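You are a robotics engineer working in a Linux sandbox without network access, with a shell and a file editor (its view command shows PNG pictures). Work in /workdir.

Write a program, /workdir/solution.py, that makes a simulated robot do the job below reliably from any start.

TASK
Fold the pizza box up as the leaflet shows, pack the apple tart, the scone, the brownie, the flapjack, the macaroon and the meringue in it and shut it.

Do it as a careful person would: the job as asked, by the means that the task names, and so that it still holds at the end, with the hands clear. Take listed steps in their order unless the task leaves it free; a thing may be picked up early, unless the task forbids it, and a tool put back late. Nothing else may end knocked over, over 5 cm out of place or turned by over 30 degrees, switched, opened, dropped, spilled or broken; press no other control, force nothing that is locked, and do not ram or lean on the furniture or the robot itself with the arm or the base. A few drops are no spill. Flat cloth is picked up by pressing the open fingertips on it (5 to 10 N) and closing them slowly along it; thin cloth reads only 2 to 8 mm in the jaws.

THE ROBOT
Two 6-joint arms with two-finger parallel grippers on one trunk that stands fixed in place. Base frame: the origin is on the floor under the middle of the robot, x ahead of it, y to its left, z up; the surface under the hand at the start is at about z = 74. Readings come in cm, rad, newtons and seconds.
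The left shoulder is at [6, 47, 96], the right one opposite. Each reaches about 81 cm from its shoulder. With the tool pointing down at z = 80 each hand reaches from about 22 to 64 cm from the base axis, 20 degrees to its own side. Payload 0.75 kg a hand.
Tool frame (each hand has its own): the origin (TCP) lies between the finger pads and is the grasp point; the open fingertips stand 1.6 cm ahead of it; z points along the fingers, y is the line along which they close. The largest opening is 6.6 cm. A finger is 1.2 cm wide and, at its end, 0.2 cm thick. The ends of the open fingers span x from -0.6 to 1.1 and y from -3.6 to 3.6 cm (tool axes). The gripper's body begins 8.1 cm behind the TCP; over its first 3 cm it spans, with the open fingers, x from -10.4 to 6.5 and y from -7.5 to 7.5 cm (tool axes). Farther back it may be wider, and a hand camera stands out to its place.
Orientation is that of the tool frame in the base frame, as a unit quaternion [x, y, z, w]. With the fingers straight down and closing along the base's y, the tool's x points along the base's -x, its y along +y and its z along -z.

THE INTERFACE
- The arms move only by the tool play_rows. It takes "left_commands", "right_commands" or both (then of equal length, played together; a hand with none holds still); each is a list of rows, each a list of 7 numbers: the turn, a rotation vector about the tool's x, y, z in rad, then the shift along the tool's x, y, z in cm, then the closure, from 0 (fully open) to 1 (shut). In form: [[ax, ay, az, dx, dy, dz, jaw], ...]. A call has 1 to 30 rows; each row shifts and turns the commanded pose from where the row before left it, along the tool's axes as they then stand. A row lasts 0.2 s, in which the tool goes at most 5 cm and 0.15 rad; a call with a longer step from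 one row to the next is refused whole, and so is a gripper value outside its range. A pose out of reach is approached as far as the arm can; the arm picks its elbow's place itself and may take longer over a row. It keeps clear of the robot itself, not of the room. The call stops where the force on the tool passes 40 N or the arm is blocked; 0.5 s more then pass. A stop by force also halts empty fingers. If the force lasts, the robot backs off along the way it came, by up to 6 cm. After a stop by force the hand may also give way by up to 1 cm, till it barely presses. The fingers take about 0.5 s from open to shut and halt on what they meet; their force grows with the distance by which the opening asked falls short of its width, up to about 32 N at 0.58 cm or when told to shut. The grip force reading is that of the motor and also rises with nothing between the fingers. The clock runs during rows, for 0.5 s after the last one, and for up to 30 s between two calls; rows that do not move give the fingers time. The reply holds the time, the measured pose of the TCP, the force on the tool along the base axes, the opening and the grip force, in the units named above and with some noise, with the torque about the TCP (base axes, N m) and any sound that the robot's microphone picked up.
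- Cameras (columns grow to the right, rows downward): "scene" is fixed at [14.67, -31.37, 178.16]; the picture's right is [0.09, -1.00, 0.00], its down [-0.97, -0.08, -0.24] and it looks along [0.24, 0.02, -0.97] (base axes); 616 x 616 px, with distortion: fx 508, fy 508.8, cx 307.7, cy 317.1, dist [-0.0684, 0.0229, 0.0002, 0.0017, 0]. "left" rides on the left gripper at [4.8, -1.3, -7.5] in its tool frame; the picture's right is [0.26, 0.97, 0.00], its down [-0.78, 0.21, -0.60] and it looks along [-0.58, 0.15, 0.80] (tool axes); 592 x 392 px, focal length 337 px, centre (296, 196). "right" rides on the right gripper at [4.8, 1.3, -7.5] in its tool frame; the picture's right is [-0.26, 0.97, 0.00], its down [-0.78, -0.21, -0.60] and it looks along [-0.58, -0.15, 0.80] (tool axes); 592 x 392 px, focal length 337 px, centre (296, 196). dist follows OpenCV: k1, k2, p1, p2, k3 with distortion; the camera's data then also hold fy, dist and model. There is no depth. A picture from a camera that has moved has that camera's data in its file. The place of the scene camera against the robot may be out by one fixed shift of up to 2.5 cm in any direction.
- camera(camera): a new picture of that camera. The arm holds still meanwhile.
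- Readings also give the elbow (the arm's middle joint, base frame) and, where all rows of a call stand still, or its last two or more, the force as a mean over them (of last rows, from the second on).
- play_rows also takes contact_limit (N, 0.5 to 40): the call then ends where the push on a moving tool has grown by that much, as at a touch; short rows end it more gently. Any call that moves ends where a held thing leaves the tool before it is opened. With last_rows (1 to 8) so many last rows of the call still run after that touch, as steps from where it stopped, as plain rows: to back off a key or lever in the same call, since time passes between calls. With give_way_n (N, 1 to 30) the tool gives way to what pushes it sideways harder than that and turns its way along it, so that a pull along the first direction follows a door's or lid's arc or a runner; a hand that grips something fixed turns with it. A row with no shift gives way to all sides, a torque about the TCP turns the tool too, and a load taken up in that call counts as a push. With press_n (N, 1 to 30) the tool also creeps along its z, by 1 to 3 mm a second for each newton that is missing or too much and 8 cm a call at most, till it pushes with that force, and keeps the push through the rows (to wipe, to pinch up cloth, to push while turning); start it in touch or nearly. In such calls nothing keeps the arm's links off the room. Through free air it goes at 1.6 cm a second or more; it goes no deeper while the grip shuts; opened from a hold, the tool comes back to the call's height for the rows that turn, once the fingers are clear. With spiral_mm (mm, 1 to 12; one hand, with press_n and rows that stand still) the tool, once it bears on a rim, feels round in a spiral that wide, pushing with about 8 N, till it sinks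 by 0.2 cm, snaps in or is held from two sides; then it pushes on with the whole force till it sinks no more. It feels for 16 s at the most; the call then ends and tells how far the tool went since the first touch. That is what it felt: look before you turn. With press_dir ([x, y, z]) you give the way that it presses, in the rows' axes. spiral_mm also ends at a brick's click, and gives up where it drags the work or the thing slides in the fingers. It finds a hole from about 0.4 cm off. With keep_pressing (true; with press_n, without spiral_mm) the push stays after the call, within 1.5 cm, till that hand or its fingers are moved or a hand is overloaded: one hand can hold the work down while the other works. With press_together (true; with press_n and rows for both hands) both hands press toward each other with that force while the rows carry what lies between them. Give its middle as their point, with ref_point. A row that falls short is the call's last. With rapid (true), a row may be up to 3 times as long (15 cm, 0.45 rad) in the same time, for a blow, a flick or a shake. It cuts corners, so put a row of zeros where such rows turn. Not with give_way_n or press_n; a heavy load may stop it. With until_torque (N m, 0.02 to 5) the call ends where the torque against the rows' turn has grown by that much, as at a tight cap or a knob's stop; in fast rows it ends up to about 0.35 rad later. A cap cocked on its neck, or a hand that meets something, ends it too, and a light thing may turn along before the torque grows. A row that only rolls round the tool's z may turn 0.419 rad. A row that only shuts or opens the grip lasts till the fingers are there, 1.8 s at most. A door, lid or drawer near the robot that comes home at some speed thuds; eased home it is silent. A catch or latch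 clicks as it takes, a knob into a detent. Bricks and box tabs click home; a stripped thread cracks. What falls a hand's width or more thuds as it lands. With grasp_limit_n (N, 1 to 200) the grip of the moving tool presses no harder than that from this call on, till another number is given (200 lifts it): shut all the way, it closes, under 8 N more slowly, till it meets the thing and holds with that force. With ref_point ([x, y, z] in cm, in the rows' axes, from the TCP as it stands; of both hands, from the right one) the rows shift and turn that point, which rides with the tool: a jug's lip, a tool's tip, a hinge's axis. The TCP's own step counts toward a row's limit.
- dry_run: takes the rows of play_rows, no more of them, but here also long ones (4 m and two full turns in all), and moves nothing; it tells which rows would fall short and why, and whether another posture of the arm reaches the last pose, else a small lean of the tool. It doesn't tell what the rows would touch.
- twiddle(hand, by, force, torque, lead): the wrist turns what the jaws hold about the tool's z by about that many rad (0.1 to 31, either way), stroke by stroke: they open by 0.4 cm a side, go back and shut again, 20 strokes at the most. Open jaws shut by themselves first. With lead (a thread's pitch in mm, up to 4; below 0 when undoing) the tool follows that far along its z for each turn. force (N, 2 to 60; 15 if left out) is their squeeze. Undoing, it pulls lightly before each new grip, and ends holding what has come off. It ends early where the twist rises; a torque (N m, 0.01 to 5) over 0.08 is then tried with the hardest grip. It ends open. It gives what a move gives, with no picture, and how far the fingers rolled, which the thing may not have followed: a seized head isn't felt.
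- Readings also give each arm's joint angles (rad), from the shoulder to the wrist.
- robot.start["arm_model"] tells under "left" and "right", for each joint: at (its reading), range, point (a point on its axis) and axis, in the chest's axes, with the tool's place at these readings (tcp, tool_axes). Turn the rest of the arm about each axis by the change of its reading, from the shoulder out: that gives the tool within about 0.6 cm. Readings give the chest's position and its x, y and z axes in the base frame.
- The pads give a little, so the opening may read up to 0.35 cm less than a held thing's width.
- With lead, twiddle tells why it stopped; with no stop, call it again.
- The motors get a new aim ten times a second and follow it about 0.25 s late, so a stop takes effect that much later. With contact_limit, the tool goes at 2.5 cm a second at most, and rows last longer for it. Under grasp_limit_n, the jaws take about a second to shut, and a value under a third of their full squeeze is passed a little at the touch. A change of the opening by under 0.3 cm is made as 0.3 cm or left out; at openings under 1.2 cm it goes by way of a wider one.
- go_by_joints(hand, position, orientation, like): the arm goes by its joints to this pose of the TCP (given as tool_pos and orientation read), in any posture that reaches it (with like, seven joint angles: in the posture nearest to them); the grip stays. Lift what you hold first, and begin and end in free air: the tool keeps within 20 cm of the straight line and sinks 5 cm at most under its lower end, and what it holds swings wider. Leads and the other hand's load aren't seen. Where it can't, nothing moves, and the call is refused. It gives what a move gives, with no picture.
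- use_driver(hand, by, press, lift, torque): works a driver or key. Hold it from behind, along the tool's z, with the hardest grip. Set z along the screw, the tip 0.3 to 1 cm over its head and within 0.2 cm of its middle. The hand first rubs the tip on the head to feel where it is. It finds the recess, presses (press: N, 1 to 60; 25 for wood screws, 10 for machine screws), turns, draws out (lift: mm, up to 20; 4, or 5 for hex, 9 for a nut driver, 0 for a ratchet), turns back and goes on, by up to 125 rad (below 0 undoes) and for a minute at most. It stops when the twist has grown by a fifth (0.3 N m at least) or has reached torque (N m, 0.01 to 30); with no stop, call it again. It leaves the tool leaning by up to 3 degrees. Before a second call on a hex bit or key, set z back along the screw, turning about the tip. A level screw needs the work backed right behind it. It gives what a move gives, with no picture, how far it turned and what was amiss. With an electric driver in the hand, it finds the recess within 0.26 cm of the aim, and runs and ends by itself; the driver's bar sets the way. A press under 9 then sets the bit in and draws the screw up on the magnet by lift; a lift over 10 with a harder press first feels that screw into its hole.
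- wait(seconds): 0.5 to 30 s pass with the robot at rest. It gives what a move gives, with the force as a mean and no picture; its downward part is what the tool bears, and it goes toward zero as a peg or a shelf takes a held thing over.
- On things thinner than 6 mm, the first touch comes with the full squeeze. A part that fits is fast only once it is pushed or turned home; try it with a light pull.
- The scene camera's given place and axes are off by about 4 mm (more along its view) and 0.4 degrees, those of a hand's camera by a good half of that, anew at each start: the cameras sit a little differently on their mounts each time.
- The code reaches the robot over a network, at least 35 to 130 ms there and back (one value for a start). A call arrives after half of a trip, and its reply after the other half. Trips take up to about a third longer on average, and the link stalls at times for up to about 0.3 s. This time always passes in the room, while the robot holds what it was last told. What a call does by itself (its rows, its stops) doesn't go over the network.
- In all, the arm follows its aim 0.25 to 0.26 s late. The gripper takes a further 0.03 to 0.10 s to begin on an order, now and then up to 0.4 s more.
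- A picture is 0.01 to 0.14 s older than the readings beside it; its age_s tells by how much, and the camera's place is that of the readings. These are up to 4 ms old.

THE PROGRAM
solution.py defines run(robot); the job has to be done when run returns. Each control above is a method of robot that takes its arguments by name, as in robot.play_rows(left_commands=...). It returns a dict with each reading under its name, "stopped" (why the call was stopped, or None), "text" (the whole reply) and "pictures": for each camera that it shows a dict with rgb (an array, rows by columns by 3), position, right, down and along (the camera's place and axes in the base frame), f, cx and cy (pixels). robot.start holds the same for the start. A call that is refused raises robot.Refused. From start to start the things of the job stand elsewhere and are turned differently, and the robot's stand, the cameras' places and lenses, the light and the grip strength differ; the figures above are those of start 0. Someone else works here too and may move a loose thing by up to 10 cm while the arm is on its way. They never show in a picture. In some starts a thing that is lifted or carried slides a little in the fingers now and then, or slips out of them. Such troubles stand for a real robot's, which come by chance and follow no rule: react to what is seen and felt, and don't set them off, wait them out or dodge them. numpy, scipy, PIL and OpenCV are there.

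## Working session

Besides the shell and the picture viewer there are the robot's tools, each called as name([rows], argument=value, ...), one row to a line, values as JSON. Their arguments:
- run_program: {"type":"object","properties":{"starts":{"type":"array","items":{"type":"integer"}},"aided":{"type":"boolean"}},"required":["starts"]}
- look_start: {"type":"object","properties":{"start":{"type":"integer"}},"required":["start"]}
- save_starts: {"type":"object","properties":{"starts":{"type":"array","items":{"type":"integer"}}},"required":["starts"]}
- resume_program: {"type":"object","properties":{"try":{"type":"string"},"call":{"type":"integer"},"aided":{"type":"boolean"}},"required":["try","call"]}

Start 0 reads:
time: 0.0
left_tool_pos: [28.58, 3.79, 104.8]
left_orientation: [0.002, 1.0, 0.008, -0.004]
left_wrist_force: [-0.7, 0.4, -0.2]
left_moment: [0.03, -0.01, -0.01]
left_opening: 6.59
left_gripper_force: 0.1
left_joint angles: [1.089, 0.499, 0.0, 0.894, 0.0, 1.766, 1.084]
left_elbow: [15.09, 29.59, 119.5]
right_tool_pos: [36.15, -38.44, 98.61]
right_orientation: [-0.001, 1.0, -0.001, -0.006]
right_wrist_force: [0.2, -0.1, -1.0]
right_moment: [0.0, -0.02, 0.0]
right_opening: 6.59
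right_gripper_force: 0.1
right_joint angles: [0.276, -0.11, 0.0, 1.946, 0.002, 1.318, 0.272]
right_elbow: [8.6, -46.3, 126.53]
chest position: [-0.0, 0.01, 96.0]
chest axes: [[1.0, 0.0004, 0.0], [-0.0004, 1.0, 0.0], [0.0, 0.0, 1.0]]
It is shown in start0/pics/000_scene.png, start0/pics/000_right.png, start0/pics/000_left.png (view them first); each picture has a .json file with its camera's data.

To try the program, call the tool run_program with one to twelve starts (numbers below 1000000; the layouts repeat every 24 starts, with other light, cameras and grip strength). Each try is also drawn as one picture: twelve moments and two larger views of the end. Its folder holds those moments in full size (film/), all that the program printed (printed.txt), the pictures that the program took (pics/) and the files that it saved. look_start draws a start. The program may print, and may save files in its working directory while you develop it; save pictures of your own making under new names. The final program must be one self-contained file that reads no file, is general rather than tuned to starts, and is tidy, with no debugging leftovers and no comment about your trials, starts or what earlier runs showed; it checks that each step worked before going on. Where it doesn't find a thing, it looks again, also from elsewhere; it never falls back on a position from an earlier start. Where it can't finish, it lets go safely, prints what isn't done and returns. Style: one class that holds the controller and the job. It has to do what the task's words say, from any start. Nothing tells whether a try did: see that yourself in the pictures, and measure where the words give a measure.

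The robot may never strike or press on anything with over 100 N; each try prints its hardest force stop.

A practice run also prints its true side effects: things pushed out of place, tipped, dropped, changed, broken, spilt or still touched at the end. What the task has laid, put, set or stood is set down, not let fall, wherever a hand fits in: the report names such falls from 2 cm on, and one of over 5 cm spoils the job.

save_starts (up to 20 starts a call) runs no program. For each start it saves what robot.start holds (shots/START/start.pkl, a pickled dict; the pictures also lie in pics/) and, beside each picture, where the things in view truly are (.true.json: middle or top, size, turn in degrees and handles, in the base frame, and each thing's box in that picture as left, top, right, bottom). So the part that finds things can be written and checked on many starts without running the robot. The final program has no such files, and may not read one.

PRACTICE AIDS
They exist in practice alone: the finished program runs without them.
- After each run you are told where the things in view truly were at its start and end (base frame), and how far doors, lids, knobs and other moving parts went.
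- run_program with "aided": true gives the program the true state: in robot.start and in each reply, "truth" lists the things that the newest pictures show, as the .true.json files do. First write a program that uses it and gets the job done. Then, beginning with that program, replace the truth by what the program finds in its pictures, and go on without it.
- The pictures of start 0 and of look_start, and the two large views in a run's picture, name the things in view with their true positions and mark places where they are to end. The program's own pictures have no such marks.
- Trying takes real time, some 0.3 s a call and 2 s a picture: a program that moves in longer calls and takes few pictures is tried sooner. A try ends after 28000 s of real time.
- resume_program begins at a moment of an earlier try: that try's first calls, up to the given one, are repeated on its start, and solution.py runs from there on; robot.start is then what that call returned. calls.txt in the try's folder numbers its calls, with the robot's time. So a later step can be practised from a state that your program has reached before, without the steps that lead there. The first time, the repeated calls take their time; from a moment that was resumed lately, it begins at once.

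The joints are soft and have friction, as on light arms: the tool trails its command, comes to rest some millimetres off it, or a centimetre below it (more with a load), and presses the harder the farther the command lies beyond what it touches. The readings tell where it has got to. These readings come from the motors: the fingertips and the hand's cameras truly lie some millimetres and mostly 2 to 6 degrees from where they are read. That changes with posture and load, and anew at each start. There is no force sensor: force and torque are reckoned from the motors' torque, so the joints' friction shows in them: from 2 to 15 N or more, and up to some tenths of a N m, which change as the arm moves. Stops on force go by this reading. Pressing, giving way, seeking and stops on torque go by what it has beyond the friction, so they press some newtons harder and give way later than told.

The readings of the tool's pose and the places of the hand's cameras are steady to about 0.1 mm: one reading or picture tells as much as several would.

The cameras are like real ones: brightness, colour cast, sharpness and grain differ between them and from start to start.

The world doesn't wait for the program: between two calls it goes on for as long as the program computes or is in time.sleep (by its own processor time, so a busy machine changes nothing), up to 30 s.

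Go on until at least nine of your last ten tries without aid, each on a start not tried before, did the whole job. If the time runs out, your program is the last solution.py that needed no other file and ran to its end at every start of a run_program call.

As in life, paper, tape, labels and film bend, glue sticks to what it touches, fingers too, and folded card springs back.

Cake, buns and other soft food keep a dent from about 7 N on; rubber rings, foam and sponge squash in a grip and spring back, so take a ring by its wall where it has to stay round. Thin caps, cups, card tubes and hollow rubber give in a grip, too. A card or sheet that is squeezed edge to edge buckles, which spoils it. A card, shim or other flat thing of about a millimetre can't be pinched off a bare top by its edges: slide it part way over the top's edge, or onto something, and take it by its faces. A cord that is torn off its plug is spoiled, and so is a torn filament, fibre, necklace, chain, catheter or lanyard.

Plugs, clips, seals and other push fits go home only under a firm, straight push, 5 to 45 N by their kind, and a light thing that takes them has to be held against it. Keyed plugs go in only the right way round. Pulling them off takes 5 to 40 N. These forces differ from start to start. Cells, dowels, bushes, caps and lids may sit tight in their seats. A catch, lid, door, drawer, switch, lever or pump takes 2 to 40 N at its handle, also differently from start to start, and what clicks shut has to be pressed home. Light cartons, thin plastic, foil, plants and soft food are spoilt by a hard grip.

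```bash
cd /workdir; ls -laR . | head -50; cat start0/pics/*.json; nproc; free -g; python3 -V
```

```text
.:
total 16
drwxr-xr-x  4 agent agent 4096 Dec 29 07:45 .
drwxr-xr-x 22 root  root  4096 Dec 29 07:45 ..
drwxr-xr-x  2 agent agent 4096 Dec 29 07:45 pics
drwxr-xr-x  3 agent agent 4096 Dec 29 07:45 start0

./pics:
total 8
drwxr-xr-x 2 agent agent 4096 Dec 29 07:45 .
drwxr-xr-x 4 agent agent 4096 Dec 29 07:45 ..

./start0:
total 12
drwxr-xr-x 3 agent agent 4096 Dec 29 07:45 .
drwxr-xr-x 4 agent agent 4096 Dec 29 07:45 ..
drwxr-xr-x 2 agent agent 4096 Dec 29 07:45 pics

./start0/pics:
total 1148
drwxr-xr-x 2 agent agent   4096 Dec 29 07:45 .
drwxr-xr-x 3 agent agent   4096 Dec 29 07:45 ..
-rw-r--r-- 1 agent agent    195 Jan  1  1970 000_left.json
-rw-r--r-- 1 agent agent 299563 Jan  1  1970 000_left.png
-rw-r--r-- 1 agent agent    198 Jan  1  1970 000_right.json
-rw-r--r-- 1 agent agent 351258 Jan  1  1970 000_right.png
-rw-r--r-- 1 agent agent    273 Jan  1  1970 000_scene.json
-rw-r--r-- 1 agent agent 499003 Jan  1  1970 000_scene.png
{"position": [23.97, 2.39, 112.29], "right": [-0.2511, 0.9678, 0.0167], "down": [0.7821, 0.1927, 0.5926], "along": [0.5703, 0.1619, -0.8054], "f": 337.1, "cx": 296.0, "cy": 196.0, "age_s": 0.068}{"position": [31.47, -37.11, 106.08], "right": [0.2544, 0.9671, -0.0052], "down": [0.7844, -0.2032, 0.586], "along": [0.5657, -0.1531, -0.8103], "f": 337.1, "cx": 296.0, "cy": 196.0, "age_s": 0.087}{"position": [14.67, -31.37, 178.16], "right": [0.0852, -0.9964, 0.0], "down": [-0.9672, -0.0827, -0.24], "along": [0.2391, 0.0204, -0.9708], "f": 508.0, "cx": 307.7, "cy": 317.1, "fy": 508.8, "dist": [-0.0684, 0.0229, 0.0002, 0.0017, 0], "model": "radial", "age_s": 0.084}2
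               total        used        free      shared  buff/cache   available
Mem:               3           0           3           0           0           3
Swap:              0           0           0
Python 3.13.15
```

View /workdir/start0/pics/000_scene.png

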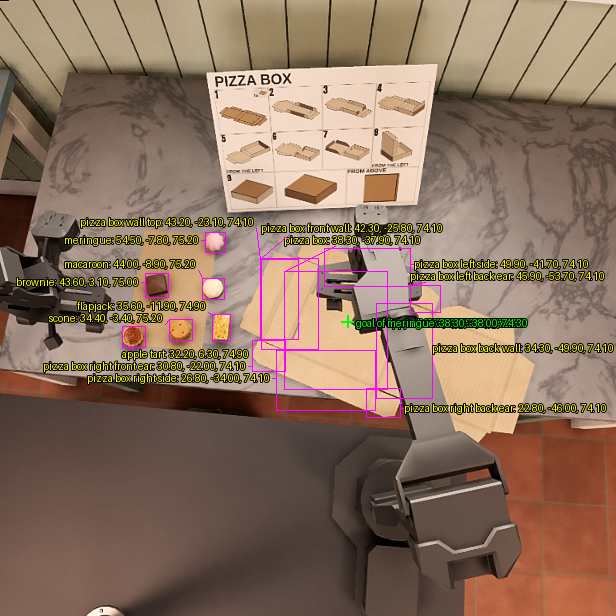

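View /workdir/start0/pics/000_right.png

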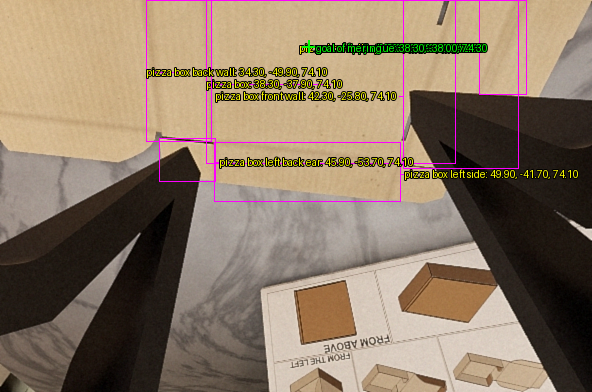

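View /workdir/start0/pics/000_left.png

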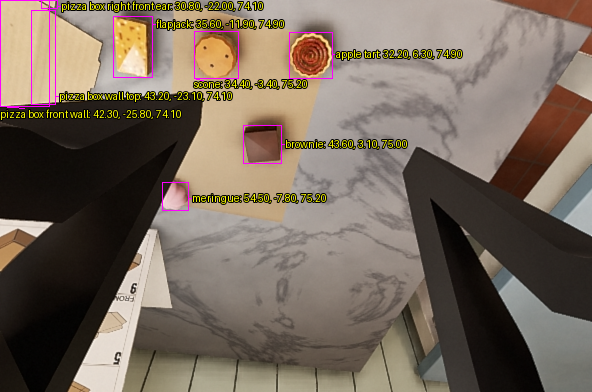

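save_starts(starts=[0,1,2,3,4,5,6,7,8,9,10,11,12,13,14,15,16,17,18,19])

```text
shots/0: start.pkl, pics/000_scene.true.json, pics/000_right.true.json, pics/000_left.true.json
shots/1: start.pkl, pics/000_scene.true.json, pics/000_right.true.json, pics/000_left.true.json
shots/2: start.pkl, pics/000_scene.true.json, pics/000_right.true.json, pics/000_left.true.json
shots/3: start.pkl, pics/000_scene.true.json, pics/000_right.true.json, pics/000_left.true.json
shots/4: start.pkl, pics/000_scene.true.json, pics/000_right.true.json, pics/000_left.true.json
shots/5: start.pkl, pics/000_scene.true.json, pics/000_right.true.json, pics/000_left.true.json
shots/6: start.pkl, pics/000_scene.true.json, pics/000_right.true.json, pics/000_left.true.json
shots/7: start.pkl, pics/000_scene.true.json, pics/000_right.true.json, pics/000_left.true.json
shots/8: start.pkl, pics/000_scene.true.json, pics/000_right.true.json, pics/000_left.true.json
shots/9: start.pkl, pics/000_scene.true.json, pics/000_right.true.json, pics/000_left.true.json
shots/10: start.pkl, pics/000_scene.true.json, pics/000_right.true.json, pics/000_left.true.json
shots/11: start.pkl, pics/000_scene.true.json, pics/000_right.true.json, pics/000_left.true.json
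shots/12: start.pkl, pics/000_scene.true.json, pics/000_right.true.json, pics/000_left.true.json
shots/13: start.pkl, pics/000_scene.true.json, pics/000_right.true.json, pics/000_left.true.json
shots/14: start.pkl, pics/000_scene.true.json, pics/000_right.true.json, pics/000_left.true.json
shots/15: start.pkl, pics/000_scene.true.json, pics/000_right.true.json, pics/000_left.true.json
shots/16: start.pkl, pics/000_scene.true.json, pics/000_right.true.json, pics/000_left.true.json
shots/17: start.pkl, pics/000_scene.true.json, pics/000_right.true.json, pics/000_left.true.json
shots/18: start.pkl, pics/000_scene.true.json, pics/000_right.true.json, pics/000_left.true.json
shots/19: start.pkl, pics/000_scene.true.json, pics/000_right.true.json, pics/000_left.true.json
```

save_starts(starts=[20,21,22,23])

```text
shots/20: start.pkl, pics/000_scene.true.json, pics/000_right.true.json, pics/000_left.true.json
shots/21: start.pkl, pics/000_scene.true.json, pics/000_right.true.json, pics/000_left.true.json
shots/22: start.pkl, pics/000_scene.true.json, pics/000_right.true.json, pics/000_left.true.json
shots/23: start.pkl, pics/000_scene.true.json, pics/000_right.true.json, pics/000_left.true.json
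```

```bash
cd /workdir; ls shots/0 shots/0/pics; cat shots/0/pics/000_scene.true.json; echo; python3 -c "
import pickle
d=pickle.load(open('shots/0/start.pkl','rb'))
for k,v in d.items():
    if k=='pictures':
        for c,p in v.items(): print(c,{a:(b if a!='rgb' else b.shape) for a,b in p.items()})
    else: print(k,':',v)
"
```

```text
shots/0:
pics
start.pkl

shots/0/pics:
000_left.json
000_left.png
000_left.true.json
000_right.json
000_right.png
000_right.true.json
000_scene.json
000_scene.png
000_scene.true.json
{"time_s": 0.0, "things": [{"name": "pizza box", "centre": [38.3, -37.9, 74.1], "size": [19.3, 20.3, 0.3], "yaw": 162.0, "tilt": 0, "foot_top_z": [74.0, 74.3], "box": [284, 271, 387, 389]}, {"name": "apple tart", "centre": [32.2, 6.3, 74.9], "size": [4.6, 4.6, 1.8], "yaw": -103.0, "tilt": 0, "foot_top_z": [74.0, 75.8], "box": [122, 326, 145, 347]}, {"name": "pizza box inside", "top": [38.3, -38.0, 74.3], "size": [16.6, 16.6], "yaw": 162.0}, {"name": "scone", "centre": [34.4, -3.4, 75.2], "size": [4.3, 4.3, 2.5], "yaw": -33.0, "tilt": 0, "foot_top_z": [74.0, 76.5], "box": [169, 319, 192, 340]}, {"name": "brownie", "centre": [43.6, 3.1, 75.0], "size": [4.0, 4.0, 2.1], "yaw": -72.0, "tilt": 0, "foot_top_z": [74.0, 76.1], "box": [145, 273, 168, 297]}, {"name": "flapjack", "centre": [35.6, -11.9, 74.9], "size": [5.2, 3.0, 1.9], "yaw": 0.0, "tilt": 0, "foot_top_z": [74.0, 75.9], "box": [212, 314, 230, 341]}, {"name": "macaroon", "centre": [44.0, -8.9, 75.2], "size": [4.2, 4.2, 2.5], "yaw": -82.0, "tilt": 0, "foot_top_z": [74.0, 76.5], "box": [202, 278, 224, 299]}, {"name": "meringue", "centre": [54.5, -7.8, 75.2], "size": [4.2, 4.2, 2.5], "yaw": -95.0, "tilt": 0, "foot_top_z": [74.0, 76.5], "box": [205, 232, 225, 252]}, {"name": "pizza box right side", "centre":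 [26.8, -34.0, 74.1], "moves": "turns", "axis": [0.31, 0.95, 0.0], "pivot": [29.1, -34.8, 74.1], "now": 0.0, "shut_open": [90.0, 0.0], "box": [276, 350, 375, 410]}, {"name": "pizza box back wall", "centre": [34.3, -49.9, 74.1], "moves": "turns", "axis": [-0.95, 0.31, 0.0], "pivot": [35.1, -47.5, 74.1], "now": -0.0, "shut_open": [90.0, 0.0], "box": [376, 303, 432, 398]}, {"name": "pizza box left side", "centre": [49.9, -41.7, 74.1], "moves": "turns", "axis": [-0.31, -0.95, 0.0], "pivot": [47.5, -40.9, 74.1], "now": 0.0, "shut_open": [90.0, 0.0], "box": [324, 248, 410, 286]}, {"name": "pizza box front wall", "centre": [42.3, -25.8, 74.1], "moves": "turns", "axis": [0.95, -0.31, 0.0], "pivot": [41.5, -28.2, 74.1], "now": -0.0, "shut_open": [90.0, 0.0], "box": [261, 258, 318, 349]}, {"name": "pizza box right back ear", "centre": [22.8, -46.0, 74.1], "handles": [[22.5, -48.2, 74.1]], "moves": "turns", "axis": [-0.95, 0.31, 0.0], "pivot": [23.6, -43.4, 74.1], "now": 0.0, "shut_open": [90.0, 0.0], "box": [366, 388, 400, 417]}, {"name": "pizza box wall top", "centre": [43.2, -23.1, 74.1], "moves": "turns", "axis": [0.95, -0.31, 0.0], "pivot": [43.1, -23.5, 74.1], "now": -0.0, "shut_open": [90.0, 0.0], "box": [260, 259, 298, 339]}, {"name": "pizza box right front ear", "centre": [30.8, -22.0, 74.1], "handles": [[31.9, -19.9, 74.1]], "moves": "turns", "axis": [0.95, -0.31, 0.0], "pivot": [29.8, -24.7, 74.1], "now": -0.0, "shut_open": [90.0, 0.0], "box": [252, 340, 285, 371]}, {"name": "pizza box left back ear", "centre": [45.9, -53.7, 74.1], "handles": [[44.2, -55.4, 74.1]], "moves": "turns", "axis": [-0.95, 0.31, 0.0], "pivot": [46.8, -51.0, 74.1], "now": 0.0, "shut_open": [90.0, 0.0], "box": [410, 285, 440, 312]}]}
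stopped : None
text : time: 0.0
left_tool_pos: [28.58, 3.79, 104.8]
left_orientation: [0.002, 1.0, 0.008, -0.004]
left_wrist_force: [-0.7, 0.4, -0.2]
left_moment: [0.03, -0.01, -0.01]
left_opening: 6.59
left_gripper_force: 0.1
left_joint angles: [1.089, 0.499, 0.0, 0.894, 0.0, 1.766, 1.084]
left_elbow: [15.09, 29.59, 119.5]
right_tool_pos: [36.15, -38.44, 98.61]
right_orientation: [-0.001, 1.0, -0.001, -0.006]
right_wrist_force: [0.2, -0.1, -1.0]
right_moment: [0.0, -0.02, 0.0]
right_opening: 6.59
right_gripper_force: 0.1
right_joint angles: [0.276, -0.11, 0.0, 1.946, 0.002, 1.318, 0.272]
right_elbow: [8.6, -46.3, 126.53]
chest position: [-0.0, 0.01, 96.0]
chest axes: [[1.0, 0.0004, 0.0], [-0.0004, 1.0, 0.0], [0.0, 0.0, 1.0]]
time : 0.0
left_tool_pos : [28.58, 3.79, 104.8]
left_orientation : [0.002, 1.0, 0.008, -0.004]
left_wrist_force : [-0.7, 0.4, -0.2]
left_moment : [0.03, -0.01, -0.01]
left_opening : 6.59
left_gripper_force : 0.1
left_joint angles : [1.089, 0.499, 0.0, 0.894, 0.0, 1.766, 1.084]
left_elbow : [15.09, 29.59, 119.5]
right_tool_pos : [36.15, -38.44, 98.61]
right_orientation : [-0.001, 1.0, -0.001, -0.006]
right_wrist_force : [0.2, -0.1, -1.0]
right_moment : [0.0, -0.02, 0.0]
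right_opening : 6.59
right_gripper_force : 0.1
right_joint angles : [0.276, -0.11, 0.0, 1.946, 0.002, 1.318, 0.272]
right_elbow : [8.6, -46.3, 126.53]
chest position : [-0.0, 0.01, 96.0]
chest axes : [[1.0, 0.0004, 0.0], [-0.0004, 1.0, 0.0], [0.0, 0.0, 1.0]]
scene {'position': array([ 14.67, -31.37, 178.16]), 'right': array([ 0.0852, -0.9964,  0.    ]), 'down': array([-0.9672, -0.0827, -0.24  ]), 'along': array([ 0.2391,  0.0204, -0.9708]), 'f': 508.0, 'cx': 307.7, 'cy': 317.1, 'fy': 508.8, 'dist': array([-0.0684,  0.0229,  0.0002,  0.0017,  0.    ]), 'model': 'radial', 'age_s': 0.084, 'rgb': (616, 616, 3)}
right {'position': array([ 31.47, -37.11, 106.08]), 'right': array([ 0.2544,  0.9671, -0.0052]), 'down': array([ 0.7844, -0.2032,  0.586 ]), 'along': array([ 0.5657, -0.1531, -0.8103]), 'f': 337.1, 'cx': 296.0, 'cy': 196.0, 'age_s': 0.087, 'rgb': (392, 592, 3)}
left {'position': array([ 23.97,   2.39, 112.29]), 'right': array([-0.2511,  0.9678,  0.0167]), 'down': array([0.7821, 0.1927, 0.5926]), 'along': array([ 0.5703,  0.1619, -0.8054]), 'f': 337.1, 'cx': 296.0, 'cy': 196.0, 'age_s': 0.068, 'rgb': (392, 592, 3)}
arm_model : {'left': {'at': [1.08926, 0.49916, 0.0, 0.89378, 0.00035, 1.76575, 1.0842], 'range': [[-3.05433, 3.05433], [-1.81514, 1.22173], [0.0, 0.0], [0.03491, 3.10669], [-3.05433, 3.05433], [-1.8326, 2.19911], [-3.05433, 3.05433]], 'point': [[6.0, 47.0, -4.81], [6.0, 47.0, 0.0], [6.0, 47.0, 0.0], [15.07, 29.64, 23.49], [24.19, 12.19, 27.02], [28.75, 3.47, 28.79], [28.67, 3.63, 18.32]], 'axis': [[0.0, 0.0, -1.0], [0.8863, 0.4632, 0.0], [0.0, 0.0, 0.0], [0.8863, 0.4632, 0.0], [-0.4559, 0.8723, -0.1768], [0.8863, 0.4632, -0.0003], [0.0082, -0.0151, 0.9999]], 'slides': [False, False, False, False, False, False, False], 'tcp': [28.6, 3.77, 8.82], 'tool_axes':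 [[-1.0, 0.0042, 0.0075], [0.0043, 0.9999, 0.0151], [-0.0074, 0.0151, -0.9999]]}, 'right': {'at': [0.27541, -0.10943, 0.0, 1.94587, 0.00227, 1.31842, 0.2721], 'range': [[-3.05433, 3.05433], [-1.81514, 1.22173], [0.0, 0.0], [0.03491, 3.10669], [-3.05433, 3.05433], [-1.8326, 2.19911], [-3.05433, 3.05433]], 'point': [[6.0, -47.0, -4.8], [6.0, -47.0, 0.0], [6.0, -47.0, 0.0], [8.54, -46.28, 30.47], [27.12, -41.03, 25.22], [36.4, -38.41, 22.59], [36.26, -38.43, 12.12]], 'axis': [[0.0, 0.0, 1.0], [-0.2719, 0.9623, 0.0], [0.0, 0.0, 0.0], [-0.2719, 0.9623, 0.0], [0.9286, 0.2623, -0.2626], [-0.2713, 0.9625, 0.0022], [-0.0135, -0.0015, -0.9999]], 'slides': [False, False, False, False, False, False, False], 'tcp': [36.14, -38.44, 2.62], 'tool_axes': [[-0.9999, -0.0019, 0.0127], [-0.002, 1.0, -0.0015], [-0.0127, -0.0015, -0.9999]]}}
```

```bash
cd /workdir; mkdir -p tmp; python3 -c "
from PIL import Image
for k in range(4):
    im=Image.new('RGB',(616*3,616*2))
    for i in range(6):
        im.paste(Image.open(f'shots/{k*6+i}/pics/000_scene.png'),((i%3)*616,(i//3)*616))
    im.save(f'tmp/m{k}.png')
"
```

```text
(no output)
```

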